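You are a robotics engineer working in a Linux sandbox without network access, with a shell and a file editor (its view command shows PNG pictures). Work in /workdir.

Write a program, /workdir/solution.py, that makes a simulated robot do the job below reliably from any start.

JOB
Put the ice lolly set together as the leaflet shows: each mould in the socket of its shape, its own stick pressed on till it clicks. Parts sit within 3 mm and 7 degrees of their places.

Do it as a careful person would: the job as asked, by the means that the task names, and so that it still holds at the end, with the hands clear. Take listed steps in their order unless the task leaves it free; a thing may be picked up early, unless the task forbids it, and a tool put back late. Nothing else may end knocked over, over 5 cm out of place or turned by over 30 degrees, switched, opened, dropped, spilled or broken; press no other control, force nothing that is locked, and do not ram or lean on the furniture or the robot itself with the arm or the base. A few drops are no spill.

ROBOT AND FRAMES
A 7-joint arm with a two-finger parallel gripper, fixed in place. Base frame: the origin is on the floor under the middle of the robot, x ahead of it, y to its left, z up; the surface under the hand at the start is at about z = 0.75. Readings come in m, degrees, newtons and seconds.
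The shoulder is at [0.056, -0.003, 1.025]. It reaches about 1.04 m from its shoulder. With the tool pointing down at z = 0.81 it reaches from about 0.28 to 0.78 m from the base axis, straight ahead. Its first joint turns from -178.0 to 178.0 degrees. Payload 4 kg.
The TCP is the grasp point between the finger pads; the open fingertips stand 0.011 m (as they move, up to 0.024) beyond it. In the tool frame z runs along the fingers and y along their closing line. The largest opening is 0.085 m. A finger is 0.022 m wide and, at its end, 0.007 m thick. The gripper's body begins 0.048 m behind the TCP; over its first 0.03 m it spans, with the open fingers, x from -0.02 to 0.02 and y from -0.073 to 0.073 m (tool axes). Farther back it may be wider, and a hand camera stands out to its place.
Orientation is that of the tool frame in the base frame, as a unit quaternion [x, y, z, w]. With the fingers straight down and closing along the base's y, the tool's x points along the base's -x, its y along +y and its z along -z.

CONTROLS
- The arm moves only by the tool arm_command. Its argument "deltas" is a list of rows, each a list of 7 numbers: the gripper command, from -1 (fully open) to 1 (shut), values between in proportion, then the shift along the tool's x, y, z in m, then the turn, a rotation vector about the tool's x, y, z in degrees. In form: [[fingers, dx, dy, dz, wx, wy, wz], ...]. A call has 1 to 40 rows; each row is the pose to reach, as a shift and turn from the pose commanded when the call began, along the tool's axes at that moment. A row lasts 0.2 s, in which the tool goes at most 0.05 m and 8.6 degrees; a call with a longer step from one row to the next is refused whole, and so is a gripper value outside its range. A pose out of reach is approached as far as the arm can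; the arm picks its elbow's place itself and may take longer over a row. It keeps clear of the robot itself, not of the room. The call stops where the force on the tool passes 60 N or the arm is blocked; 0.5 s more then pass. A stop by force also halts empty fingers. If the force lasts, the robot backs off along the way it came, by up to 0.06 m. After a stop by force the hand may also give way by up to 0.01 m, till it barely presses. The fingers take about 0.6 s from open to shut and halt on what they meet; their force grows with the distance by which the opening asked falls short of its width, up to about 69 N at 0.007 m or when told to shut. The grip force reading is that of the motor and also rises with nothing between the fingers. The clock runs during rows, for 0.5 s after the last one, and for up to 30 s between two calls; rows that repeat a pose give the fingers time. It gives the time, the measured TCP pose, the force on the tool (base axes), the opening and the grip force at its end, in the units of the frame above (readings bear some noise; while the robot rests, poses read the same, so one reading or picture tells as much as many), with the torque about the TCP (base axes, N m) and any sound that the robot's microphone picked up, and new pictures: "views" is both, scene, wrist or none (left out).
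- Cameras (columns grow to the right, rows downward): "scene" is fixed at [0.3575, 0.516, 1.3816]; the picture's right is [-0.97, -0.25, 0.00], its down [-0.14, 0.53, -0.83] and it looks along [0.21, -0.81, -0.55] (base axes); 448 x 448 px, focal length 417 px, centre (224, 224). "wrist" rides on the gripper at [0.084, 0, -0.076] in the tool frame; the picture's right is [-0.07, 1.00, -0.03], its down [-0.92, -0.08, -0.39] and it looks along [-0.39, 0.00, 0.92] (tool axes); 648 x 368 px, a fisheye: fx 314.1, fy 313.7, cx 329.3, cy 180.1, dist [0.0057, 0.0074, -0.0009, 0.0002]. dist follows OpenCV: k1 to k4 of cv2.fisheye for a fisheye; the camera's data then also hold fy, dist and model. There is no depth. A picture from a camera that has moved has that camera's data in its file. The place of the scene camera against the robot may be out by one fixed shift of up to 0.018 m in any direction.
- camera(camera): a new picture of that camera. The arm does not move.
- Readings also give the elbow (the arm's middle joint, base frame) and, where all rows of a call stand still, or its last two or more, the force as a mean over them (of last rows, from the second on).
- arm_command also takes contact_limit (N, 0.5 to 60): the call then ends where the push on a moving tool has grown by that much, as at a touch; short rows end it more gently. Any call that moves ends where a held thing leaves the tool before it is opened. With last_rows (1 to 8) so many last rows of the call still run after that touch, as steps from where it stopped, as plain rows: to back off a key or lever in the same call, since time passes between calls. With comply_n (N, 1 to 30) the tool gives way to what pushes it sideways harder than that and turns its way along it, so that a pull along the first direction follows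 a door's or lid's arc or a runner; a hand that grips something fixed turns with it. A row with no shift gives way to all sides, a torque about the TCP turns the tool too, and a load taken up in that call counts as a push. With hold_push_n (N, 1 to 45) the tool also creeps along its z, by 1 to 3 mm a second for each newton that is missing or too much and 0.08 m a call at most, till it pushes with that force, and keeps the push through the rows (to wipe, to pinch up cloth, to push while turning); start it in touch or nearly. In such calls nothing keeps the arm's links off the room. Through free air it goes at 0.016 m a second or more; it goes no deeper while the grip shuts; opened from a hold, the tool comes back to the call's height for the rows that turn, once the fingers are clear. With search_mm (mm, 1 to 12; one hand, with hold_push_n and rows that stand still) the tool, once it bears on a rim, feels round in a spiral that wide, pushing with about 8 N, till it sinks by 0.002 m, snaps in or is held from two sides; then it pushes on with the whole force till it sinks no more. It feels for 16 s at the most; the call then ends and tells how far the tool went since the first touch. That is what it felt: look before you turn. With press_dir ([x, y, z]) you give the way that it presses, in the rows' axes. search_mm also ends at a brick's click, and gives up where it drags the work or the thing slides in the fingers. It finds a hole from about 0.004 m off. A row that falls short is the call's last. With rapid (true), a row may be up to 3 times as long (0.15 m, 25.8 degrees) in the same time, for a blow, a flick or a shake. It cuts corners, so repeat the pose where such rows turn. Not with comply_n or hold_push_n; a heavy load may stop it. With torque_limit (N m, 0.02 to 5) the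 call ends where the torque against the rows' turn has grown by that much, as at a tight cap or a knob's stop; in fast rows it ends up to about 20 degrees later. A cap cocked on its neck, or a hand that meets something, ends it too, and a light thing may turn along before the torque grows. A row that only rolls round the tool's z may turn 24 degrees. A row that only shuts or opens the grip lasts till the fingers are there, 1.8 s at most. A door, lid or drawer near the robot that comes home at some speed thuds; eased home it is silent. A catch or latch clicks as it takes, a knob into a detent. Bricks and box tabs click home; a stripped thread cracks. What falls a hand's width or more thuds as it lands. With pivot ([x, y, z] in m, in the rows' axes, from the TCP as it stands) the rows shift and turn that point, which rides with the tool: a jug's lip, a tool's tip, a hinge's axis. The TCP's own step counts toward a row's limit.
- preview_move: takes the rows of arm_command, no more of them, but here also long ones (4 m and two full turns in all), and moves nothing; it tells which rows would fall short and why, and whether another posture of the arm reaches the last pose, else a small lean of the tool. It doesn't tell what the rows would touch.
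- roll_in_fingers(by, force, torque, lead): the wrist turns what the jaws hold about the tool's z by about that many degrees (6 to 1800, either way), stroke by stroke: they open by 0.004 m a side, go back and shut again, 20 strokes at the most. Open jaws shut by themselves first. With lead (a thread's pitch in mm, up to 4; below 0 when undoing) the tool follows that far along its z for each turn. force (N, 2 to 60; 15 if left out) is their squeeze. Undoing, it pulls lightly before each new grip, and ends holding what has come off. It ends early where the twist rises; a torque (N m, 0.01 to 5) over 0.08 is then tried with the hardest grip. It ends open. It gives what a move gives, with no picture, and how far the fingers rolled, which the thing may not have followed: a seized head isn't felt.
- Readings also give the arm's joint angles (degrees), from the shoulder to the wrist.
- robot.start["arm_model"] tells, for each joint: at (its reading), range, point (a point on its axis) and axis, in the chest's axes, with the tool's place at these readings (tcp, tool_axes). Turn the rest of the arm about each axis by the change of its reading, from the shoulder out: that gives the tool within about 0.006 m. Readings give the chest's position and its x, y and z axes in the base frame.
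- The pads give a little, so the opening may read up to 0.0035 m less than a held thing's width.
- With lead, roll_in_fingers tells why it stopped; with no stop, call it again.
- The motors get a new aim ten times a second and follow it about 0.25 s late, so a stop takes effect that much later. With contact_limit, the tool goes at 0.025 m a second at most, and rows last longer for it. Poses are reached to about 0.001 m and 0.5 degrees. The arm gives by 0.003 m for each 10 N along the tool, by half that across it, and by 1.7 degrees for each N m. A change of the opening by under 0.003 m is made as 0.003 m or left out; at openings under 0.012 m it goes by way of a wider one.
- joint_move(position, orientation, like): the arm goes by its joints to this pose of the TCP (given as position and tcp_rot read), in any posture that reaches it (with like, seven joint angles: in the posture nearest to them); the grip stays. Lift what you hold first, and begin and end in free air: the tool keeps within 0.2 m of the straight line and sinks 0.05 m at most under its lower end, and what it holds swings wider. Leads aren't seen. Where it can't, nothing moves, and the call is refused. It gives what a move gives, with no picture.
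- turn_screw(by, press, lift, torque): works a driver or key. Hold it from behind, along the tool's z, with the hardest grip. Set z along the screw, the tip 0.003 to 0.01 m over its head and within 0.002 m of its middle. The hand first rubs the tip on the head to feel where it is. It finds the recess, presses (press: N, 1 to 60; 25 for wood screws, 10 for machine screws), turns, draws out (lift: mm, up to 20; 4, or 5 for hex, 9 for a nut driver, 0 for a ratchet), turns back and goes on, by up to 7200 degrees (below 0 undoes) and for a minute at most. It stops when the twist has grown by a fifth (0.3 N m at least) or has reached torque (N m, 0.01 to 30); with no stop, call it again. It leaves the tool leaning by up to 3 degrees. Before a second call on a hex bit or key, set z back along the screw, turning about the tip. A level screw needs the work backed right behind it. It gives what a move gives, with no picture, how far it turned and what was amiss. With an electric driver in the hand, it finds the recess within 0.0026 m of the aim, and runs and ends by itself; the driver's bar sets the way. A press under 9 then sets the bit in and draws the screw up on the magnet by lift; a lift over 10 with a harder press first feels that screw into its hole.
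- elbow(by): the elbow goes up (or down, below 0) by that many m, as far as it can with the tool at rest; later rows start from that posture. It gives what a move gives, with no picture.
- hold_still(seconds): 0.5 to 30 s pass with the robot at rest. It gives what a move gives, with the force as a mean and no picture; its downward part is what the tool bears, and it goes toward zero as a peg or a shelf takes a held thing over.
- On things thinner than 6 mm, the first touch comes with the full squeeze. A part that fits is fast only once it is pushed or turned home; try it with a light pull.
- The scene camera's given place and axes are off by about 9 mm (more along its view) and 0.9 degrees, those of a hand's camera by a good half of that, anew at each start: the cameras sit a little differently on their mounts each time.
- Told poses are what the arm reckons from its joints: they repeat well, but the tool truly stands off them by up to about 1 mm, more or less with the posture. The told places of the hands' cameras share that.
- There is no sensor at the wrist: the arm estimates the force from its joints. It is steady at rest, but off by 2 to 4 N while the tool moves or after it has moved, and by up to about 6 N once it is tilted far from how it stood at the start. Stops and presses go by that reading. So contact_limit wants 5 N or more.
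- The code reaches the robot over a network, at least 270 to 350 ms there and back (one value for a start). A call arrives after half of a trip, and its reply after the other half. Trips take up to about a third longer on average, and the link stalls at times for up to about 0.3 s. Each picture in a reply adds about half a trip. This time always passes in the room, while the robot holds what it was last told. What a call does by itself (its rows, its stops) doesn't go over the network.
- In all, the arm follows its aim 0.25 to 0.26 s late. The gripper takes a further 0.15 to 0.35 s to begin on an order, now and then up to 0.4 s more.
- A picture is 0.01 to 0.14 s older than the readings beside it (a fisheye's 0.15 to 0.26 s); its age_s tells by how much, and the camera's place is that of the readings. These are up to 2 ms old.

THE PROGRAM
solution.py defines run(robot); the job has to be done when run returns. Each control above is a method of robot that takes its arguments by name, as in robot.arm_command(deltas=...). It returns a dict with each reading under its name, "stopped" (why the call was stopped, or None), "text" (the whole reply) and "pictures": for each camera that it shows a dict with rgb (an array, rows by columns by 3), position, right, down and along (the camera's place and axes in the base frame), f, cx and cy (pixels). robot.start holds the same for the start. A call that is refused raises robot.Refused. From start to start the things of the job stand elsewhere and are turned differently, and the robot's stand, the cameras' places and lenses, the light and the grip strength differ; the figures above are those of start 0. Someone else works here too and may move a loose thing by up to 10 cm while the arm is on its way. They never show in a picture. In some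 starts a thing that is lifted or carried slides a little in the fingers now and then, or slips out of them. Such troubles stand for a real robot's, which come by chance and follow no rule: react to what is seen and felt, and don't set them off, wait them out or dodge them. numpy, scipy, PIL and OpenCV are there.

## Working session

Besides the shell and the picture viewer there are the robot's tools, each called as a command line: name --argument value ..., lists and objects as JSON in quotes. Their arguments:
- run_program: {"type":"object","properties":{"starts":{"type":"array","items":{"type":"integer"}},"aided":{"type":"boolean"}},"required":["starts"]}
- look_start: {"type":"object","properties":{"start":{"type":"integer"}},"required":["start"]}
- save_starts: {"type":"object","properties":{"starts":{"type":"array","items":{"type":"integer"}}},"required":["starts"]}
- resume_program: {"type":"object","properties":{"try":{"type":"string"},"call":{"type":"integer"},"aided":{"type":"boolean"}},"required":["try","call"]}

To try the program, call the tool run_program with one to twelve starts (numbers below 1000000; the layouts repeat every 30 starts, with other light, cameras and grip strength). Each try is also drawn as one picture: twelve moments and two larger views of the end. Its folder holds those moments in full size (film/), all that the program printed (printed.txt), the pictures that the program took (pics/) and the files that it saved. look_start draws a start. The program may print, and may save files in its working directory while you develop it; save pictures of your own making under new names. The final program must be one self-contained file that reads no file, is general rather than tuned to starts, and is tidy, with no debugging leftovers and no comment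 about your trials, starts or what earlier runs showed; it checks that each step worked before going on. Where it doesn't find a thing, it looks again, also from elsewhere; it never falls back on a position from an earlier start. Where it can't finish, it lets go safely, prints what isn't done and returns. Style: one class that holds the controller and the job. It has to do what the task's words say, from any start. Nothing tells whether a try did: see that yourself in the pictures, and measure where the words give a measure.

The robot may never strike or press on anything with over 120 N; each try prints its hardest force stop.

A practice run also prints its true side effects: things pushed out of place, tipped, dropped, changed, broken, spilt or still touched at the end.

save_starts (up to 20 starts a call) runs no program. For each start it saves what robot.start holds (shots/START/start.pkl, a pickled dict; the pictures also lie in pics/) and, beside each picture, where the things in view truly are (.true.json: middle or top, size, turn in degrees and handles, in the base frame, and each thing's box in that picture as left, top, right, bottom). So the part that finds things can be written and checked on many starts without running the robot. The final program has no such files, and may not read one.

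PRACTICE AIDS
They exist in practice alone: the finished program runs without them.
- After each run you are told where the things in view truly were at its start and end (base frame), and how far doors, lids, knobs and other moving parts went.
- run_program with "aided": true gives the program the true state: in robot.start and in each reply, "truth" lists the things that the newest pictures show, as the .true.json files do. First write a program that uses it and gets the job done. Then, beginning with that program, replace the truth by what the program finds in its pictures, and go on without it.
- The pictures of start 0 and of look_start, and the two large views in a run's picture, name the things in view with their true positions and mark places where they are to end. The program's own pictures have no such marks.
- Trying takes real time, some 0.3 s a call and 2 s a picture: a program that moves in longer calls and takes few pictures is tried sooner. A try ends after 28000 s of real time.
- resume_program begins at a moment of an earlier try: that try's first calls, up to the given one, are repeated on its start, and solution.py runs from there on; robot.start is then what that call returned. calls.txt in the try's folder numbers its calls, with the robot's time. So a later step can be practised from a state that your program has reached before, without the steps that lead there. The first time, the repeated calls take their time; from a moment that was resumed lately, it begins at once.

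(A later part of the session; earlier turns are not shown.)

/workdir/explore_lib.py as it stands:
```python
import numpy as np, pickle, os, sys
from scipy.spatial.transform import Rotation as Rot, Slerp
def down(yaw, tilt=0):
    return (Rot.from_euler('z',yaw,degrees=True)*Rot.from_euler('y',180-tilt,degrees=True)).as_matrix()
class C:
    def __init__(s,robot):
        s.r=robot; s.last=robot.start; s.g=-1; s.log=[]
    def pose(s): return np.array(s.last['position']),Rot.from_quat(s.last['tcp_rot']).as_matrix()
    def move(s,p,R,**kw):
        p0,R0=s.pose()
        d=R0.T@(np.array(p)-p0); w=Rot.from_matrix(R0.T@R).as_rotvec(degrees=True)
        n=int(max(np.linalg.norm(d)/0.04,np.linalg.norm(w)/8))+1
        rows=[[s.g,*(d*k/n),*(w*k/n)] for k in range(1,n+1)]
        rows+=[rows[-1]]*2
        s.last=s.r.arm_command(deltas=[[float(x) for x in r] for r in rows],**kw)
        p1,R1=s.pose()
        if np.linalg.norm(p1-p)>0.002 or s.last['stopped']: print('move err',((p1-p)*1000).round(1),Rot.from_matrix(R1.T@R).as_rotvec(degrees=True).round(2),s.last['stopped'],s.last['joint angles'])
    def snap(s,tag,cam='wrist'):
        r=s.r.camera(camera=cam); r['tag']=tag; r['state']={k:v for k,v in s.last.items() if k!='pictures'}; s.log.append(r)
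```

View /workdir/v/a.png

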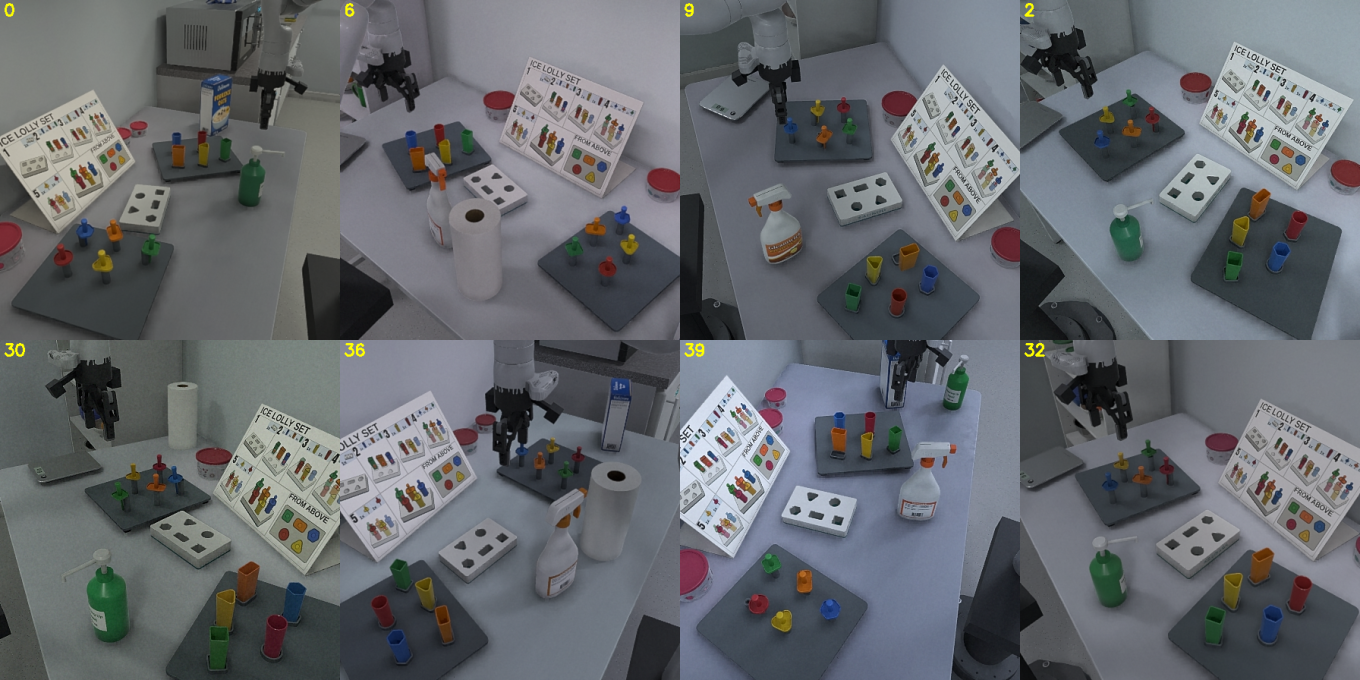

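```bash
cd /workdir; cat > look1.py <<'E'
import pickle,cv2,numpy as np
L=pickle.load(open('runs/005_start15/log.pkl','rb'))
def proj(p,P):
    q=(P-p['position'])@np.array([p['right'],p['down'],p['along']]).T
    r=np.hypot(q[...,0],q[...,1]); th=np.arctan2(r,q[...,2]); k=p['dist']
    td=th*(1+k[0]*th**2+k[1]*th**4+k[2]*th**6+k[3]*th**8)
    return np.stack([p['f']*td*q[...,0]/r+p['cx'],p['fy']*td*q[...,1]/r+p['cy']],-1)
T={t['name']:t for t in L[0]['truth']}; s=T['lolly stand']
a=np.radians(s['yaw']); R=np.array([[np.cos(a),-np.sin(a),0],[np.sin(a),np.cos(a),0],[0,0,1]])
k=s['size'][0]/0.192
x,y=np.meshgrid(np.arange(-110,110,0.25),np.arange(70,-70,-0.25))
P=np.stack([x,y,0*x+17],-1)*k/1000@R.T+s['centre']
o=[]
for i in (3,7):
    p=L[i]['pictures']['wrist']; uv=proj(p,P).astype(np.float32)
    o.append(cv2.remap(p['rgb'][:,:,::-1],uv[...,0],uv[...,1],cv2.INTER_CUBIC))
top=np.hstack(o)
ims=[r['pictures']['wrist']['rgb'][:,:,::-1] for r in L]
cr=[cv2.resize(ims[i][90:330,240:416],None,fx=2,fy=2,interpolation=cv2.INTER_CUBIC) for i in (20,22,26,29,37)]
cv2.imwrite('v/a.png',np.vstack([top,np.hstack(cr)]))
from scipy.spatial.transform import Rotation as Rot
for r in L[:4]:
    p=r['pictures']['wrist'];st=r['state'];Rt=Rot.from_quat(st['tcp_rot']).as_matrix()
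    print((Rt.T@(p['position']-st['position'])).round(4),(Rt.T@p['along']).round(4),(Rt.T@p['right']).round(4),p['f'],p['cx'],p['cy'],p['rgb'].shape)
E
python3 look1.py
```

```text
[ 0.0854  0.0004 -0.0802] [-0.4489  0.0513  0.8921] [ 0.0393  0.9986 -0.0376] 351.7 336.6 187.9 (368, 648, 3)
[ 0.0853  0.0002 -0.0804] [-0.4516  0.0518  0.8908] [ 0.0383  0.9985 -0.0387] 351.7 336.6 187.9 (368, 648, 3)
[ 0.0854  0.0005 -0.0803] [-0.4507  0.0509  0.8912] [ 0.0378  0.9986 -0.0379] 351.7 336.6 187.9 (368, 648, 3)
[ 0.0851  0.0006 -0.0803] [-0.4504  0.0499  0.8914] [ 0.0385  0.9986 -0.0366] 351.7 336.6 187.9 (368, 648, 3)
```

View /workdir/v/a.png

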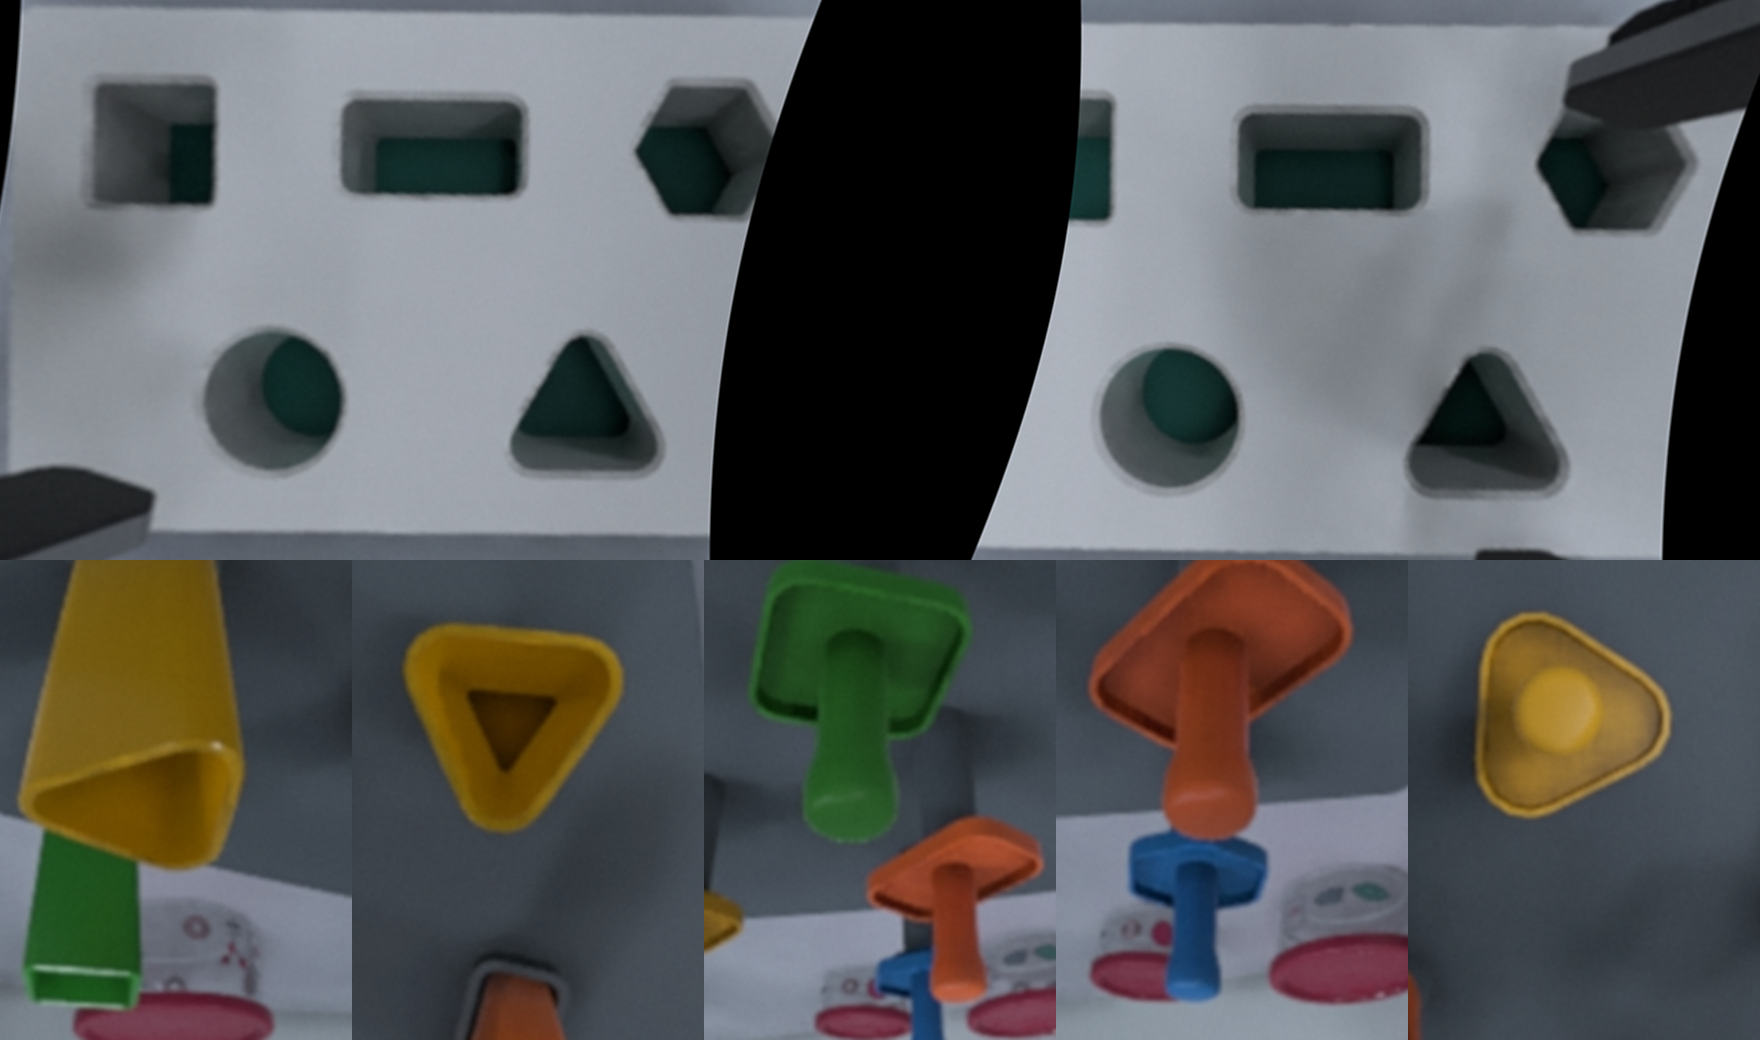

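```bash
cd /workdir; cat > dimfit.py <<'E'
import pickle,cv2,numpy as np,sys
from scipy.spatial.transform import Rotation as Rot
from types import SimpleNamespace as NS
np.set_printoptions(suppress=True,linewidth=200,precision=3)
def frame(p=(0,0,0),w=(0,0,0)):
    T=np.eye(4); T[:3,:3]=Rot.from_rotvec(w,degrees=True).as_matrix(); T[:3,3]=p; return T
def app(T,P): return P@T[:3,:3].T+T[:3,3]
inv=np.linalg.inv
def mkview(p):
    T=np.eye(4); T[:3,:3]=Rot.from_matrix(np.array([p['right'],p['down'],p['along']]).T).as_matrix(); T[:3,3]=p['position']*1000
    rgb=p['rgb'].astype(np.float32)
    return NS(told=T,rgb=rgb,f=np.array([p['f'],p['fy']]),c=np.array([p['cx'],p['cy']])-0.5,k=p['dist'],grey=rgb.mean(2),hsv=cv2.cvtColor(cv2.GaussianBlur(rgb,(0,0),0.7)/255,cv2.COLOR_RGB2HSV))
def pix(v,q):
    r=np.hypot(q[...,0],q[...,1])+1e-9; th=np.arctan2(r,q[...,2]); k=v.k
    td=th*(1+k[0]*th**2+k[1]*th**4+k[2]*th**6+k[3]*th**8)
    return q[...,:2]*(td/r)[...,None]*v.f+v.c
def samp(im,uv):
    uv=uv.astype(np.float32); return cv2.remap(im,uv[...,0],uv[...,1],cv2.INTER_LINEAR)
def ring(n,a,b,rad,m=6):
    "n sides, apothems a (even) b (odd), first face normal -y"
    if n==0:
        t=np.linspace(0,2*np.pi,40,endpoint=False); return a*np.c_[np.cos(t),np.sin(t)]
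    out=[]
    for i in range(n):
        t0=-np.pi/2+2*np.pi*i/n; t1=t0+2*np.pi/n
        d=[(a,b)[i%2]-rad,(a,b)[(i+1)%2]-rad] if n==4 else [a-rad]*2
        c=np.linalg.solve([[np.cos(t0),np.sin(t0)],[np.cos(t1),np.sin(t1)]],d)
        t=np.linspace(t0,t1,m); out.append(c+rad*np.c_[np.cos(t),np.sin(t)])
    return np.vstack(out)
SID=dict(square=4,flat=4,hexagon=6,round=0,triangle=3)
def gn(x,sig,res,x0,iters=3,c=0.5):
    for it in range(iters):
        r=res(x); J=np.stack([(res(x+np.eye(len(x))[i]*sig[i]*1e-3)-r)/1e-3 for i in range(len(x))],1)
        w=1/(1+(r/c)**2)
        x=x-sig*np.linalg.solve(J.T@(J*w[:,None])+np.eye(len(x)),J.T@(w*r)+(x-x0)/sig)
    return x,res(x)
def stand_rings(d):
    o=[]
    for i,(n,s) in enumerate(SID.items()):
        x,y,a,b,r=d[5*i:5*i+5]
        if n!='flat': b=a
        R=ring(s,a,b,r)+[x,y]; o.append(np.c_[R,np.zeros(len(R))])
    return o
D0=np.array([-70,32,16,16,2, 0,32,13,23,4, 70,32,17,17,2, -38,-32,18,18,1, 38,-32,13,13,7.])
def fit_stand(L,free=True,D=D0,verbose=True):
    V=[mkview(r['pictures']['wrist']) for r in L if r['tag']=='stand']
    s={t['name']:t for t in L[0]['truth']}['lolly stand']
    x0=np.r_[s['centre'][0]*1000,s['centre'][1]*1000,s['foot_top_z'][1]*1000,s['yaw'],s['size'][0]/0.192,np.zeros(6),D,0]
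    sig=np.r_[10,10,10,5,1e-4 if free else 0.05,5,5,5,1,1,1,np.ones(25)*(1 if free else 1e-4),0.01 if len(sys.argv)>1 else 1e-6]
    def place(x,v):
        return app(inv(v.told@frame(x[5:8],x[8:11]))@frame(x[:3],(0,0,x[3])),np.vstack(stand_rings(x[11:]))*x[4])
    x=x0.copy()
    for R in (20,12,6,3,3,3):
        M=[]
        for v in V:
            q=place(x,v); uv=pix(v,q); A=[];B=[];Tt=[];o=0
            for r in stand_rings(x[11:]):
                a=np.arange(len(r))+o; b=np.roll(a,-1); o+=len(r)
                l=np.linalg.norm(uv[b]-uv[a],axis=1); cs=np.r_[0,np.cumsum(l)]; ss=np.arange(0,cs[-1],3.)
                j=np.searchsorted(cs,ss,'right')-1; A+=list(a[j]);B+=list(b[j]);Tt+=list((ss-cs[j])/l[j])
            A,B,Tt=np.array(A),np.array(B),np.array(Tt)[:,None]
            u=pix(v,q[A]*(1-Tt)+q[B]*Tt); t=uv[B]-uv[A]; t/=np.linalg.norm(t,axis=1)[:,None]; n=np.c_[-t[:,1],t[:,0]]
            ss=np.arange(-R-1,R+1.01,0.25)
            P=samp(cv2.GaussianBlur(v.grey,(0,0),0.7),u[:,None]+n[:,None]*ss[None,:,None])
            G=P[:,4:]-P[:,:-4]; sg=ss[2:-2]; j=G.argmax(1)
            W=np.clip(G-0.5*G.max(1)[:,None],0,None)*(abs(sg[None]-sg[j][:,None])<2); d=(W*sg).sum(1)/(W.sum(1)+1e-9)
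            ok=(G.max(1)>6)&(u[:,0]>10)&(u[:,0]<638)&(u[:,1]>6)&(u[:,1]<360)
            M.append((v,A[ok],B[ok],Tt[ok],n[ok],(u+n*d[:,None])[ok]))
        def res(x,split=False):
            o=[]; P=np.vstack(stand_rings(x[11:]))*x[4]
            for v,A,B,Tt,n,tg in M:
                q=app(inv(v.told@frame(x[5:8],x[8:11]))@frame(x[:3],(0,0,x[3])),P); o.append((((pix(v,q[A]*(1-Tt)+q[B]*Tt)-v.c)*(1+x[-1])+v.c-tg)*n).sum(1))
            return o if split else np.concatenate(o)
        x,r=gn(x,sig,res,x0,c=max(0.5,R/4))
    if verbose:
        print('stand',x[:5],'true',x0[:5],'cam',x[5:11],'f',x[-1],'med',np.median(abs(r))); print(x[11:36].reshape(5,5))
        print('per view shift',[np.linalg.lstsq(m[4][abs(rr)<2],rr[abs(rr)<2],rcond=None)[0].round(2).tolist() for m,rr in zip(M,res(x,True))])
    return x
if __name__=='__main__':
  for s in (1,15):
    L=pickle.load(open(f'runs/005_start{s}/log.pkl','rb')); fit_stand(L)
E
python3 dimfit.py; python3 dimfit.py f
```

```text
stand [ 493.185 -187.008  784.095 -123.426    0.932] true [ 494.    -188.     786.    -124.       0.932] cam [-2.816 -0.644 11.419 -0.144  0.402 -0.467] f -9.562994125758127e-10 med 0.20885775101165233
[[-63.886  30.59   14.006  16.      2.284]
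 [ -0.014  30.615  10.994  21.009   4.048]
 [ 64.     30.571  15.014  17.      2.462]
 [-36.043 -28.386  16.04   18.      1.   ]
 [ 35.939 -31.401  12.523  13.      6.053]]
per view shift [[-0.15, 0.0], [0.13, -0.0], [-0.13, -0.25], [0.18, -0.08], [-0.09, 0.03], [0.07, -0.22], [-0.16, 0.18], [0.59, 0.07], [-0.03, 0.04], [-0.14, 0.14]]
stand [ 558.583 -214.212  794.657  166.597    1.078] true [ 558.    -216.     796.     167.       1.078] cam [ 0.555 -2.693 12.841  0.452  0.06  -0.232] f -9.164681156690395e-10 med 0.17348314202391923
[[-64.177  30.641  13.955  16.      2.178]
 [ -0.038  30.692  10.958  21.033   4.067]
 [ 64.211  30.721  14.999  17.      2.53 ]
 [-36.128 -28.549  16.01   18.      1.   ]
 [ 36.13  -31.526  12.509  13.      6.027]]
per view shift [[0.1, 0.1], [-0.03, 0.07], [0.03, -0.27], [-0.2, -0.01], [0.01, 0.1], [0.06, -0.1], [-0.08, 0.06], [0.22, 0.08], [0.01, 0.01], [-0.26, -0.09]]
stand [ 493.257 -187.031  784.175 -123.449    0.932] true [ 494.    -188.     786.    -124.       0.932] cam [-2.84  -0.644 12.146 -0.246  0.39  -0.461] f -0.0178516398080588 med 0.20775760206038207
[[-64.95   30.958  14.288  16.      2.644]
 [ -0.014  30.928  11.162  21.287   4.181]
 [ 65.036  30.968  15.275  17.      3.366]
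 [-36.531 -28.927  16.277  18.      1.   ]
 [ 36.456 -31.936  12.703  13.      6.17 ]]
per view shift [[-0.15, -0.03], [0.12, 0.01], [-0.13, -0.23], [0.17, -0.02], [-0.11, 0.04], [0.04, -0.2], [-0.15, 0.21], [0.6, 0.07], [-0.05, 0.09], [-0.12, 0.13]]
stand [ 558.586 -214.266  794.672  166.553    1.078] true [ 558.    -216.     796.     167.       1.078] cam [ 0.564 -2.675 13.234  0.437  0.082 -0.205] f -0.009635957715656637 med 0.18128879786589225
[[-64.738  30.843  14.095  16.      2.369]
 [ -0.035  30.865  11.045  21.192   4.118]
 [ 64.747  30.935  15.138  17.      2.802]
 [-36.404 -28.851  16.149  18.      1.   ]
 [ 36.428 -31.812  12.608  13.      6.078]]
per view shift [[0.08, 0.11], [-0.03, 0.04], [0.05, -0.26], [-0.19, 0.01], [-0.01, 0.09], [0.06, -0.12], [-0.09, 0.06], [0.24, 0.11], [-0.02, 0.03], [-0.25, -0.06]]
```

```bash
cd /workdir; cat > dimfit2.py <<'E'
from dimfit import *
D=np.array([-64,29,14,14,2.2, 0,29,11,21,4, 64,29,15,15,2.5, -36,-30,16,16,1, 36,-33,12.5,12.5,6.])
HUE=dict(square=122,flat=20,hexagon=215,round=352,triangle=47)
def member(v,h):
    dh=abs((v.hsv[...,0]-h+180)%360-180)
    return np.clip((v.hsv[...,1]-0.38)/0.15,0,1)*np.clip((16-dh)/6,0,1)
def outline(v,solids):
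    q=np.vstack(solids); m=q.mean(0); m/=np.linalg.norm(m); e1=np.cross([0,1,0],m); e1/=np.linalg.norm(e1); e2=np.cross(m,e1)
    flat=lambda q:(np.c_[q@e1,q@e2]/(q@m)[:,None]*v.f[0])
    uv=flat(q); H=[];o=0
    for s in solids:
        H.append(cv2.convexHull(uv[o:o+len(s)].astype(np.float32),returnPoints=False)[:,0]+o); o+=len(s)
    A=[];B=[];T=[]
    for i,a in enumerate(H):
        b=np.roll(a,-1); l=np.linalg.norm(uv[b]-uv[a],axis=1); cs=np.r_[0,np.cumsum(l)]; ss=np.arange(0,cs[-1],2.)
        j=np.searchsorted(cs,ss,'right')-1; t=((ss-cs[j])/l[j])[:,None]; p=uv[a[j]]*(1-t)+uv[b[j]]*t
        keep=np.ones(len(p),bool)
        for k,h in enumerate(H):
            if k!=i:
                e=uv[np.roll(h,-1)]-uv[h]; n=np.c_[e[:,1],-e[:,0]]/(np.linalg.norm(e,axis=1)[:,None]+1e-9)
                keep&=(p@n.T-(uv[h]*n).sum(1)).max(1)>0.05
        A.append(a[j][keep]);B.append(b[j][keep]);T.append(t[keep])
    return np.concatenate(A),np.concatenate(B),np.vstack(T)
def edges(v,mem,u,n,R):
    ss=np.arange(-R-2,R+2.01,0.5); P=samp(mem,u[:,None]+n[:,None]*ss[None,:,None])
    C=np.cumsum(P,1); S=(2*C[:,4:-4]-C[:,:-8]-C[:,8:])/4; sg=ss[4:-4]+0.25
    j=(S-0.01*abs(sg)).argmax(1); d=sg[j]; ok=S[np.arange(len(j)),j]>0.5
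    for _ in range(2):
        ss=np.arange(-3,3.01,0.5); P=samp(v.rgb,u[:,None]+n[:,None]*(d[:,None]+ss)[...,None])
        P=P-P.mean(2,keepdims=True)*LUM
        ci,co=P[:,:2].mean(1),P[:,-2:].mean(1); e=ci-co
        al=((P-co[:,None])*e[:,None]).sum(2)/((e*e).sum(1)[:,None]+1e-6)
        d=d+np.clip((al[:,2:-2].mean(1)-0.5)*4.5,-1.5,1.5)
    return d,ok
LUM=1
def rz(n,a,b,r,z):
    R=ring(SID[n],a,b if n=='flat' else a,r); return np.c_[R,np.full(len(R),z)]
def mould(n,d): return [np.vstack([rz(n,d[0],d[1],d[2],0),rz(n,d[0]-d[3],d[1]-d[4],d[5],-85)])]
def stick(n,d):
    c=lambda r,z:rz('round',r,r,0,z)
    return [np.vstack([rz(n,d[0],d[1],d[2],-d[3]),rz(n,d[0],d[1],d[2],-d[4])]),np.vstack([c(d[5],-d[4]),c(d[6],-d[7])]),np.vstack([c(d[6],-d[7]),c(d[8],-d[9]),c(d[10],0)]),np.vstack([c(2,-d[4]),c(2,-96)])]
def fit_part(V,cam,k,n,kind,t,d0,dbg):
    mod=mould if kind=='mould' else stick
    x0=np.r_[t['centre'][0]*1000,t['centre'][1]*1000,t['foot_top_z'][1]*1000-1.5,0,0,t['yaw'],d0]
    sig=np.r_[10,10,10,1,1,10,np.ones(len(d0))*1.5]
    def place(x,v,S=None):
        T=inv(v.told@cam)@frame(x[:3],(x[3],x[4],0))@frame(w=(0,0,x[5])); return [app(T,s*k) for s in (S or mod(n,x[6:]))]
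    x=x0.copy(); mems=[]
    for v in V:
        u=pix(v,place(x,v)[0].mean(0)).astype(int); h=np.median((v.hsv[u[1]-5:u[1]+5,u[0]-5:u[0]+5,0]+60)%360)-60; mems.append(member(v,h))
    for R in (20,10,5,3,3,3,3):
        M=[]
        for v,mem in zip(V,mems):
            S=place(x,v); q=np.vstack(S); A,B,T=outline(v,S); uv=pix(v,q); u=pix(v,q[A]*(1-T)+q[B]*T); e=uv[B]-uv[A]; nn=np.c_[e[:,1],-e[:,0]]/np.linalg.norm(e,axis=1)[:,None]
            d,ok=edges(v,mem,u,nn,R); Z=np.vstack(mod(n,x[6:]))[:,2]; z=Z[A]*(1-T[:,0])+Z[B]*T[:,0]
            ok&=(z>(-65 if kind=='mould' else -50))&(u[:,1]>5)&(u[:,1]<362)
            M.append((v,A[ok],B[ok],T[ok],nn[ok],(u+nn*d[:,None])[ok]))
        def res(x):
            o=[];S=mod(n,x[6:])
            for v,A,B,T,nn,tg in M:
                q=np.vstack(place(x,v,S)); o.append(((pix(v,q[A]*(1-T)+q[B]*T)-tg)*nn).sum(1))
            return np.concatenate(o)
        s2=sig.copy()
        if R>5: s2[6:]=1e-3
        x,r=gn(x,s2,res,x0,c=max(0.5,R/4))
    print(f'{n:9}',kind,(x-x0)[:6].round(1),x[6:].round(2),'med %.2f'%np.median(abs(r)),len(r))
    for v,A,B,T,nn,tg in M[:2]:
        q=np.vstack(place(x,v)); u=pix(v,q[A]*(1-T)+q[B]*T); c=(u.min(0)+u.max(0))/2
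        im=cv2.warpAffine(v.rgb[:,:,::-1].astype(np.uint8),np.array([[2,0,170-2*c[0]],[0,2,170-2*c[1]]]),(340,340),flags=cv2.INTER_CUBIC)
        for p in ((u-c)*2+170).round().astype(int): cv2.circle(im,tuple(p.tolist()),0,(255,255,255))
        dbg.append(im)
M0=dict(square=(16,16,2),flat=(13,23,4),hexagon=(17,17,2.5),round=(18,18,0),triangle=(12.5,12.5,6))
if __name__=='__main__':
  for s in (1,15):
    L=pickle.load(open(f'runs/005_start{s}/log.pkl','rb')); x=fit_stand(L,False,D,False); print(x[:11])
    cam=frame(x[5:8],x[8:11]); T={}
    for r in L: T.update({t['name']:t for t in r['truth']})
    dbg=[]
    for kind in ('mould','stick'):
        for n in SID:
            V=[mkview(r['pictures']['wrist']) for r in L if r['tag']==f'{n} {kind}']; a,b,r=M0[n]
            fit_part(V,cam,x[4],n,kind,T[f'{n} lolly {kind}'],np.r_[a,b,r,3,3,r] if kind=='mould' else np.r_[a+4,b+4,r+4,32,38,6,6,10,7,3,6],dbg)
  cv2.imwrite('v/a.png',np.vstack([np.hstack(dbg[0:10:2]),np.hstack(dbg[10::2]),np.hstack(dbg[11::2])]))
E
time python3 dimfit2.py
```

```text
[ 494.441 -187.828  784.076 -123.501    0.928   -2.791   -0.733   12.037   -0.147    0.395   -0.42 ]
square    mould [-0.3  0.1  0.5 -1.3 -0.5  0.5] [15.97 16.    3.95  3.82  3.    2.07] med 0.22 355
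flat      mould [-0.4 -0.1  0.5 -0.2 -0.5 -0.1] [13.05 22.98  6.17  2.39  4.48  3.88] med 0.22 492
hexagon   mould [-0.3  0.2  0.1 -0.3 -0.4  0.5] [17.03 17.    4.47  3.89  3.    2.27] med 0.17 452
round     mould [-0.3 -0.2  0.3 -0.5 -1.1 -2.1] [18.01 18.    0.    4.03  3.    0.  ] med 0.28 419
triangle  mould [-0.8 -1.3  0.6 -0.6 -0.  -0.1] [14.53 12.5   8.07  3.56  3.    5.5 ] med 0.20 467
square    stick [ 0.6  0.1 -1.9 -0.8  0.8  0.2] [20.09 20.    8.2  32.61 39.08  5.96  7.16 10.32  8.72  3.06  8.02] med 0.21 337
flat      stick [-0.1 -0.1  0.6  0.1 -0.2  0.3] [17.1  27.17 10.24 35.66 41.39  5.58  6.87 11.15  8.04  3.91  7.52] med 0.19 554
hexagon   stick [-0.5 -0.   0.1  0.4 -0.   0.5] [21.1  21.    7.94 34.99 41.23  5.51  6.68 11.01  7.85  3.87  7.76] med 0.43 498
round     stick [ 0.3 -0.4  0.4  0.  -0.1  1.8] [22.04 22.    4.   35.   41.16  5.4   6.64 11.29  7.88  4.4   7.65] med 0.31 470
triangle  stick [-0.3 -0.5  0.7  0.1 -0.3  0.3] [18.45 16.5  11.91 35.17 41.64  5.36  6.82 11.14  7.98  3.18  7.56] med 0.23 512
[ 558.184 -215.876  794.663  166.661    1.078    0.516   -2.689   13.373    0.464    0.066   -0.272]
square    mould [-0.1  0.   0.8 -0.4 -0.1 -0.2] [15.97 16.    4.2   3.8   3.    1.78] med 0.20 551
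flat      mould [-0.4  0.4  1.1 -0.3  0.2 -0.3] [13.01 22.95  6.16  3.75  3.54  3.73] med 0.13 557
hexagon   mould [-0.7  0.3  0.8  0.3 -0.2  0.1] [17.02 17.    3.95  3.72  3.    2.16] med 0.18 497
round     mould [ 0.4  0.6  1.  -0.4  0.1  2.6] [17.97 18.    0.    4.21  3.    0.  ] med 0.27 507
triangle  mould [-1.4 -0.4  1.4 -0.2  0.2  0.1] [14.43 12.5   7.94  4.22  3.    3.4 ] med 0.16 509
square    stick [-0.5  0.2  0.2  0.1 -0.  -0. ] [20.06 20.    8.3  35.13 41.05  4.95  6.49 11.3   7.76  4.25  7.41] med 0.18 526
flat      stick [ 0.3  0.1  0.3  0.2 -0.2  0.1] [17.1  27.16 10.17 35.42 41.42  5.32  6.77 11.27  7.94  4.34  7.57] med 0.20 602
hexagon   stick [-0.4  0.2  0.5 -0.1 -0.4  0.1] [21.13 21.    8.42 35.45 40.95  3.59  6.83 10.32  7.    3.    7.69] med 0.26 569
round     stick [-2.8 -2.8 -2.7  2.9 -3.2 -1. ] [22.13 22.    4.   35.16 41.35  5.27  6.66 11.41  7.87  5.02  7.75] med 0.23 526
triangle  stick [-0.4  0.8 -0.   0.1 -0.1  0. ] [18.57 16.5  12.03 35.08 41.11  5.37  6.71 11.37  7.91  3.99  7.71] med 0.23 566
real	0m7.410s
user	0m9.445s
sys	0m0.197s
```

View /workdir/v/a.png

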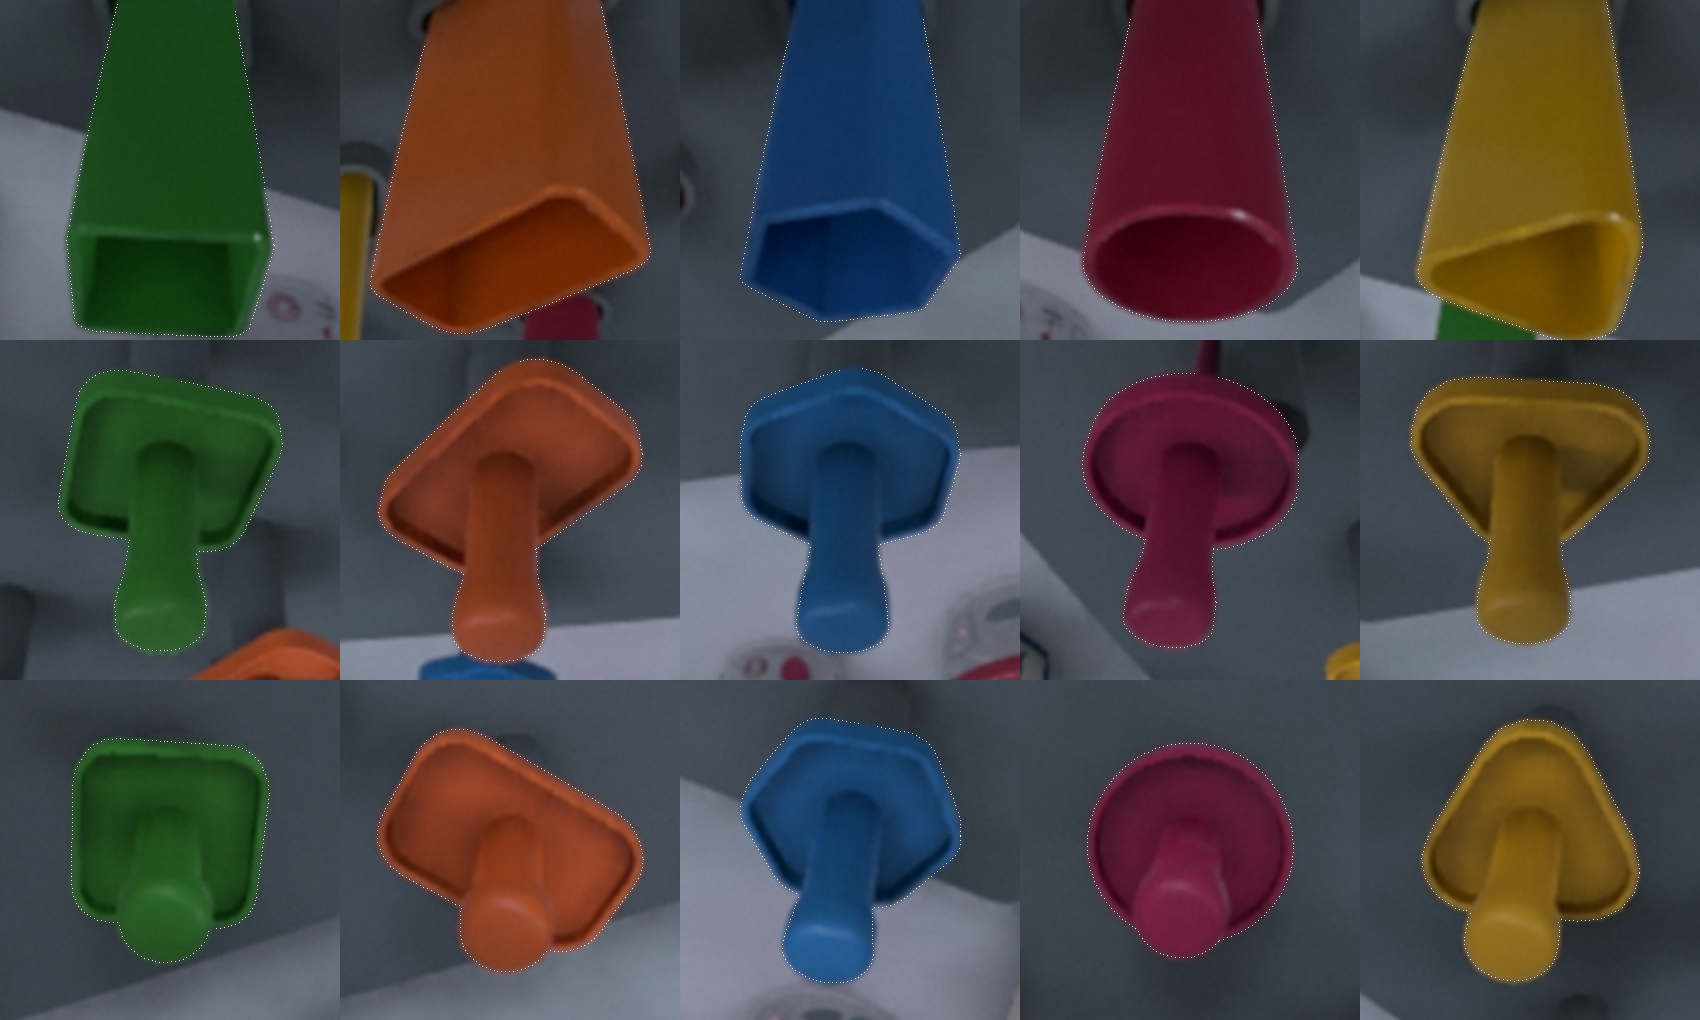

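```bash
cd /workdir; cat > solution.py <<'E'
import sys; sys.path.insert(0,'/workdir')
from explore_lib import *
def run(robot):
    c=C(robot)
    T={t['name']:t for t in robot.start['truth']}
    s=T['lolly stand']; k=s['size'][0]/0.192
    st=np.array([0.4944,-0.1878,0.785]); syaw=-123.5
    def show(tag,name=None):
        l=c.last; print(tag,l['position'],'F',l.get('mean force',l['ft_force']),'w',l['gripper_width'],l['gripper_force'],l['stopped'],{a:b for a,b in l.items() if a not in ('text','pictures','truth','clock','position','tcp_rot','ft_force','mean force','ft_torque','gripper_width','gripper_force','joint angles','elbow','chest position','chest axes','stopped') and 'joints allow' not in a})
    def tru(name):
        print([(t['centre'],t['yaw'],t['tilt'],t['foot_top_z']) for t in c.log[-1]['truth'] if t['name']==name])
    def grip(w):
        c.g=1-w/42.5; c.last=robot.arm_command(deltas=[[c.g,0,0,0,0,0,0]]*3); show('grip %.1f'%w)
    p,R=c.pose()
    c.move([p[0],p[1],1.1],R); c.move([0.5,0,1.05],down(20))
    t=T['square lolly mould']; q=np.array([0.6797,0.0031,t['foot_top_z'][1]+0.003]); R=down(t['yaw']+90)
    grip(50); c.move(q+[0,0,0.05],R); c.move(q,R); c.snap('pre'); grip(32*k-1); grip(32*k-5); c.snap('held')
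    c.move(q+[0,0,0.11],R); show('lift'); c.snap('lifted'); tru('square lolly mould')
    so=st+Rot.from_euler('z',syaw,degrees=True).apply([-0.064*k,0.029*k,0]); R=down(syaw+180)
    c.move(so+[0,0,0.19],R); c.move(so+[0,0,0.085*k+0.012],R); show('hover'); c.snap('hover')
    for d in (0,10,20,25):
        c.move(so+[0,0,0.085*k+0.003-d/1000],R,contact_limit=8); show(f'in {d}')
    c.move(so+[0,0,0.085*k+0.003-0.036],R,contact_limit=10); show('seat'); c.snap('seat'); tru('square lolly mould')
    grip(42); c.move(so+[0,0,0.1],R); c.snap('after'); tru('square lolly mould')
    top=[t for t in c.log[-1]['truth'] if t['name']=='square lolly mould'][0]['foot_top_z'][1]
    c.move(so+[0,0,0.19],R)
    t=T['square lolly stick']; q=np.array([0.4483,-0.4,t['foot_top_z'][1]-0.002]); R=down(t['yaw']+90)
    c.move(q+[0,0,0.06],R); c.move(q,R); c.snap('pre'); grip(20); grip(0); c.snap('held'); tru('square lolly stick')
    c.move(q+[0,0,0.11],R); show('lift'); c.snap('lifted'); tru('square lolly stick')
    R=down(syaw+180); so[2]=top
    c.move(so+[0,0,0.12],R); c.snap('above'); c.move(so+[0,0,0.049*k+0.006],R); c.snap('hover'); c.snap('hover','scene'); show('hover'); tru('square lolly stick')
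    for d in (0,2,4,6,8,10,12,14,16,18,20):
        c.move(so+[0,0,0.049*k-0.002-d/1000],R); show(f'in {d}'); c.snap('press'); tru('square lolly stick')
    grip(30); c.move(so+[0,0,0.09],R); c.snap('after'); tru('square lolly stick'); tru('square lolly mould'); tru('lolly stand')
    c.move(so+[0,0,0.14],R)
    t=T['flat lolly stick']; q=np.array([0.537,-0.402,t['foot_top_z'][1]-0.002]); R=down(-30)
    c.move(q+[0,0,0.06],R); c.move(q,R); grip(0); c.move(q+[0,0,0.15],R)
    sc=robot.start['pictures']['scene']; print(sc['position'],sc['along'])
    P=sc['position']+sc['along']*0.28; yaw=np.degrees(np.arctan2(-sc['along'][1],-sc['along'][0]))
    c.move([0.45,0,1.1],down(30)); c.move(P,down(yaw,35)); c.snap('side','scene'); c.snap('side'); c.move(P,down(yaw,65)); c.snap('side','scene'); c.snap('side')
    pickle.dump(c.log,open('log.pkl','wb'))
E
```

```text
(no output)
```

run_program --starts '[1]' --aided true

```text
start 1: the program ran to its end; ended at 102 s after 74 calls; force stops 1, the hardest at 76 N; side effects: lolly flat stick is still touched; picture: runs/006_start1/film.png
truly, at the start (base frame, m): lolly stand middle [0.494, -0.188, 0.77], turned -124.0 degrees; round lolly mould middle [0.547, 0.123, 0.813], turned 122.0 degrees; square lolly mould middle [0.68, 0.003, 0.813], turned -64.0 degrees; flat lolly mould middle [0.511, 0.036, 0.813], turned 146.0 degrees; hexagon lolly mould middle [0.635, 0.091, 0.813], turned -5.0 degrees; triangle lolly mould middle [0.595, 0.007, 0.813], turned -41.0 degrees; round lolly stick middle [0.45, -0.494, 0.823], turned -97.0 degrees; square lolly stick middle [0.448, -0.4, 0.823], turned -122.0 degrees; flat lolly stick middle [0.537, -0.402, 0.823], turned -57.0 degrees; hexagon lolly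 stick middle [0.618, -0.431, 0.823], turned -82.0 degrees; triangle lolly stick middle [0.544, -0.496, 0.823], turned -117.0 degrees; stick board middle [0.518, -0.474, 0.788], turned -97.0 degrees; porridge oats box middle [0.241, -0.723, 0.856], turned -31.0 degrees
truly, at the end (base frame, m): lolly stand middle [0.495, -0.188, 0.77], turned -124.0 degrees; round lolly mould middle [0.547, 0.123, 0.813], turned 122.0 degrees; square lolly mould middle [0.551, -0.153, 0.798], turned -34.0 degrees; flat lolly mould middle [0.51, 0.036, 0.813], turned 146.0 degrees; hexagon lolly mould middle [0.635, 0.091, 0.813], turned -5.0 degrees; triangle lolly mould middle [0.595, 0.006, 0.813], turned -41.0 degrees; round lolly stick middle [0.45, -0.494, 0.823], turned -97.0 degrees; square lolly stick middle [0.551, -0.153, 0.834], turned -33.0 degrees; flat lolly stick middle [0.337, 0.278, 1.281], turned 57.0 degrees
truly, parts that move: kitchen scale tare button slides from 0 (shut) to 2 (open) mm: -0 at the start, -0 to -0 on the way, -0 at the end
.02] w 0.0144 49.8 None {}
[([0.55, -0.153, 0.834], -33.0, 1, [0.789, 0.879])]
move err [0.6 0.4 4.8] [-0.1  -0.05  0.12] None [-29.1, 38.8, -19.5, 86.4, 14.4, 57.3, -117.7]
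in 10 [0.5505, -0.1526, 0.8765] F [-5.19, -0.29, 18.36] w 0.0144 49.2 None {}
[([0.551, -0.153, 0.834], -33.0, 0, [0.789, 0.878])]
move err [1.6 0.2 6.6] [-0.36  0.19  0.12] None [-29.2, 38.7, -19.5, 86.6, 14.3, 56.8, -117.5]
in 12 [0.5515, -0.1528, 0.8763] F [-6.05, 0.28, 29.23] w 0.0144 49.6 None {}
[([0.551, -0.153, 0.834], -33.0, 0, [0.789, 0.878])]
move err [ 2.3 -0.1  8.6] [-0.57  0.34  0.32] None [-29.1, 38.7, -19.3, 86.6, 14.2, 56.5, -117.2]
in 14 [0.5522, -0.1531, 0.8763] F [-6.32, 0.93, 41.66] w 0.0144 49.6 None {}
[([0.552, -0.153, 0.833], -33.0, 1, [0.788, 0.878])]
move err [ 3.2 -0.3 10.3] [-0.72  0.13 -0.04] None [-28.8, 38.7, -19.0, 86.6, 14.2, 56.4, -117.5]
in 16 [0.5531, -0.1533, 0.876] F [-6.16, 1.66, 57.28] w 0.0144 50.3 None {}
[([0.552, -0.153, 0.833], -33.0, 1, [0.788, 0.879])]
move err [ 3.7 -0.8 12.5] [-0.72  0.13 -0.04] stopped in row 2: the force on the tool passed its limit at 76 N (the readings are from after the stop); the commanded pose is now the measured one [-28.3, 38.5, -18.1, 86.6, 13.5, 56.3, -117.0]
in 18 [0.5536, -0.1538, 0.8762] F [-3.8, 0.4, 5.6] w 0.0144 49.1 stopped in row 2: the force on the tool passed its limit at 76 N (the readings are from after the stop); the commanded pose is now the measured one {'stops so far': '1, the hardest at 76 N', 'stopped in row 2': 'the force on the tool passed its limit at 76 N (the readings are from after the stop); the commanded pose is now the measured one'}
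[([0.552, -0.154, 0.834], -33.0, 1, [0.789, 0.879])]
move err [ 3.7 -0.4 14. ] [-0.78  0.23  0.12] None [-28.1, 38.5, -17.9, 86.7, 13.4, 56.1, -116.9]
in 20 [0.5536, -0.1534, 0.8757] F [-3.88, 0.5, 25.62] w 0.0144 49.2 None {'stops so far': '1, the hardest at 76 N'}
[([0.553, -0.154, 0.834], -33.0, 1, [0.788, 0.879])]
grip 30.0 [0.5535, -0.1532, 0.8763] F [-1.53, -0.53, 0.95] w 0.0304 0.2 None {'stops so far': '1, the hardest at 76 N'}
move err [ -3.    0.3 -15.5] [0.46 0.12 0.06] None [-28.5, 35.7, -18.0, 84.0, 11.5, 62.5, -115.1]
[([0.551, -0.153, 0.834], -33.0, 0, [0.789, 0.879])]
[([0.551, -0.153, 0.798], -34.0, 0, [0.759, 0.838])]
[([0.495, -0.188, 0.77], -124.0, 0, [0.754, 0.786])]
grip 0.0 [0.537, -0.4021, 0.8646] F [-1.38, -0.3, -1.14] w 0.0144 49.6 None {'stops so far': '1, the hardest at 76 N'}
[0.2883 0.4438 1.4841] [ 0.2136 -0.7224 -0.6577]
```

```bash
cd /workdir; cut -c1-330 runs/006_start1/printed.txt | head -36; python3 -c "
import pickle,cv2,numpy as np
L=pickle.load(open('runs/006_start1/log.pkl','rb'))
print([(i,r['tag']) for i,r in enumerate(L)])
g=lambda i:list(L[i]['pictures'].values())[0]['rgb'][:,:,::-1]
w=lambda i:cv2.resize(g(i)[118:368,200:450],(440,440),interpolation=cv2.INTER_CUBIC)
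s=lambda i:cv2.resize(g(i)[160:380,114:334],(440,440),interpolation=cv2.INTER_CUBIC)
cv2.imwrite('v/a.png',np.vstack([np.hstack([w(0),w(3),w(4),w(7)]),np.hstack([w(9),w(10),s(-4),s(-2)])]))
"
```

```text
grip 50.0 [0.5001, 0.0002, 1.0501] F [-2.22, 0.28, -0.11] w 0.05 0.2 None {}
grip 28.8 [0.6794, 0.0032, 0.856] F [-2.03, -0.22, 0.25] w 0.0293 0.0 None {}
grip 24.8 [0.6795, 0.0032, 0.8561] F [-2.06, -0.24, 0.43] w 0.0293 23.8 None {}
lift [0.6801, 0.0039, 0.9662] F [-0.27, 0.05, -0.04] w 0.0293 23.4 None {}
[([0.68, 0.004, 0.923], -64.0, 0, [0.883, 0.962])]
hover [0.55, -0.1528, 0.8759] F [-1.05, 0.46, -1.03] w 0.0293 23.2 None {}
in 0 [0.5499, -0.1529, 0.8672] F [-1.42, -0.08, -0.26] w 0.0293 23.1 None {}
in 10 [0.5497, -0.1527, 0.8572] F [-1.03, 0.37, -1.12] w 0.0293 23.1 None {}
in 20 [0.5502, -0.1537, 0.8473] F [-1.73, -0.28, -1.15] w 0.0293 23.8 None {}
in 25 [0.5498, -0.1523, 0.8425] F [-1.12, -0.21, -0.36] w 0.0293 24.0 None {}
move err [ 0.7  0.4 10. ] [ 0.01 -0.26 -0.4 ] stopped in row 2: the force on the tool changed by as much as was asked; the commanded pose now lies on the row's line, as far along as the tool got [-29.7, 41.9, -20.7, 88.5, 17.5, 52.9, -120.7]
seat [0.5506, -0.1526, 0.8412] F [-1.4, -0.1, -0.6] w 0.0293 23.5 stopped in row 2: the force on the tool changed by as much as was asked; the commanded pose now lies on the row's line, as far along as the tool got {'stopped in row 2': "the force on the tool changed by as much as was asked; the commanded pose now lies on the row
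[([0.551, -0.153, 0.798], -34.0, 0, [0.759, 0.838])]
grip 42.0 [0.5507, -0.1525, 0.8412] F [-1.29, -0.1, -0.93] w 0.042 0.1 None {}
[([0.55, -0.153, 0.798], -34.0, 0, [0.759, 0.838])]
grip 20.0 [0.4484, -0.3995, 0.8657] F [-0.98, -1.07, 0.79] w 0.02 0.1 None {}
grip 0.0 [0.4484, -0.3996, 0.8657] F [-0.96, -1.07, 0.83] w 0.0144 49.8 None {}
[([0.448, -0.4, 0.823], -122.0, 1, [0.778, 0.868])]
lift [0.449, -0.3996, 0.9749] F [-0.57, 0.74, 0.68] w 0.0144 49.7 None {}
[([0.448, -0.4, 0.932], -122.0, 1, [0.887, 0.977])]
hover [0.5498, -0.1535, 0.8915] F [-3.05, -0.96, 3.93] w 0.0144 49.2 None {}
[([0.55, -0.153, 0.849], -33.0, 1, [0.804, 0.894])]
in 0 [0.5495, -0.1538, 0.8823] F [-3.82, -0.95, 3.77] w 0.0144 49.6 None {}
[([0.551, -0.153, 0.839], -33.0, 1, [0.794, 0.884])]
in 2 [0.5502, -0.1526, 0.8795] F [-2.76, -1.66, 3.91] w 0.0144 49.6 None {}
[([0.551, -0.153, 0.837], -33.0, 1, [0.792, 0.881])]
in 4 [0.5504, -0.1529, 0.8777] F [-2.67, -1.39, 3.73] w 0.0144 49.6 None {'heard': 'snap'}
[([0.551, -0.153, 0.835], -34.0, 1, [0.79, 0.88])]
in 6 [0.5502, -0.153, 0.8769] F [-2.66, -1.15, 5.06] w 0.0144 50.0 None {}
[([0.551, -0.153, 0.834], -33.0, 1, [0.789, 0.879])]
move err [0.2 0.2 3. ] [-0.16  0.05 -0.04] None [-29.2, 38.7, -19.6, 86.5, 14.4, 57.2, -117.7]
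in 8 [0.5501, -0.1528, 0.8767] F [-3.72, -0.56, 10.02] w 0.0144 49.8 None {}
[([0.55, -0.153, 0.834], -33.0, 1, [0.789, 0.879])]
move err [0.6 0.4 4.8] [-0.1  -0.05  0.12] None [-29.1, 38.8, -19.5, 86.4, 14.4, 57.3, -117.7]
in 10 [0.5505, -0.1526, 0.8765] F [-5.19, -0.29, 18.36] w 0.0144 49.2 None {}
[([0.551, -0.153, 0.834], -33.0, 0, [0.789, 0.878])]
[(0, 'pre'), (1, 'held'), (2, 'lifted'), (3, 'hover'), (4, 'seat'), (5, 'after'), (6, 'pre'), (7, 'held'), (8, 'lifted'), (9, 'above'), (10, 'hover'), (11, 'hover'), (12, 'press'), (13, 'press'), (14, 'press'), (15, 'press'), (16, 'press'), (17, 'press'), (18, 'press'), (19, 'press'), (20, 'press'), (21, 'press'), (22, 'press'), (23, 'after'), (24, 'side'), (25, 'side'), (26, 'side'), (27, 'side')]
```

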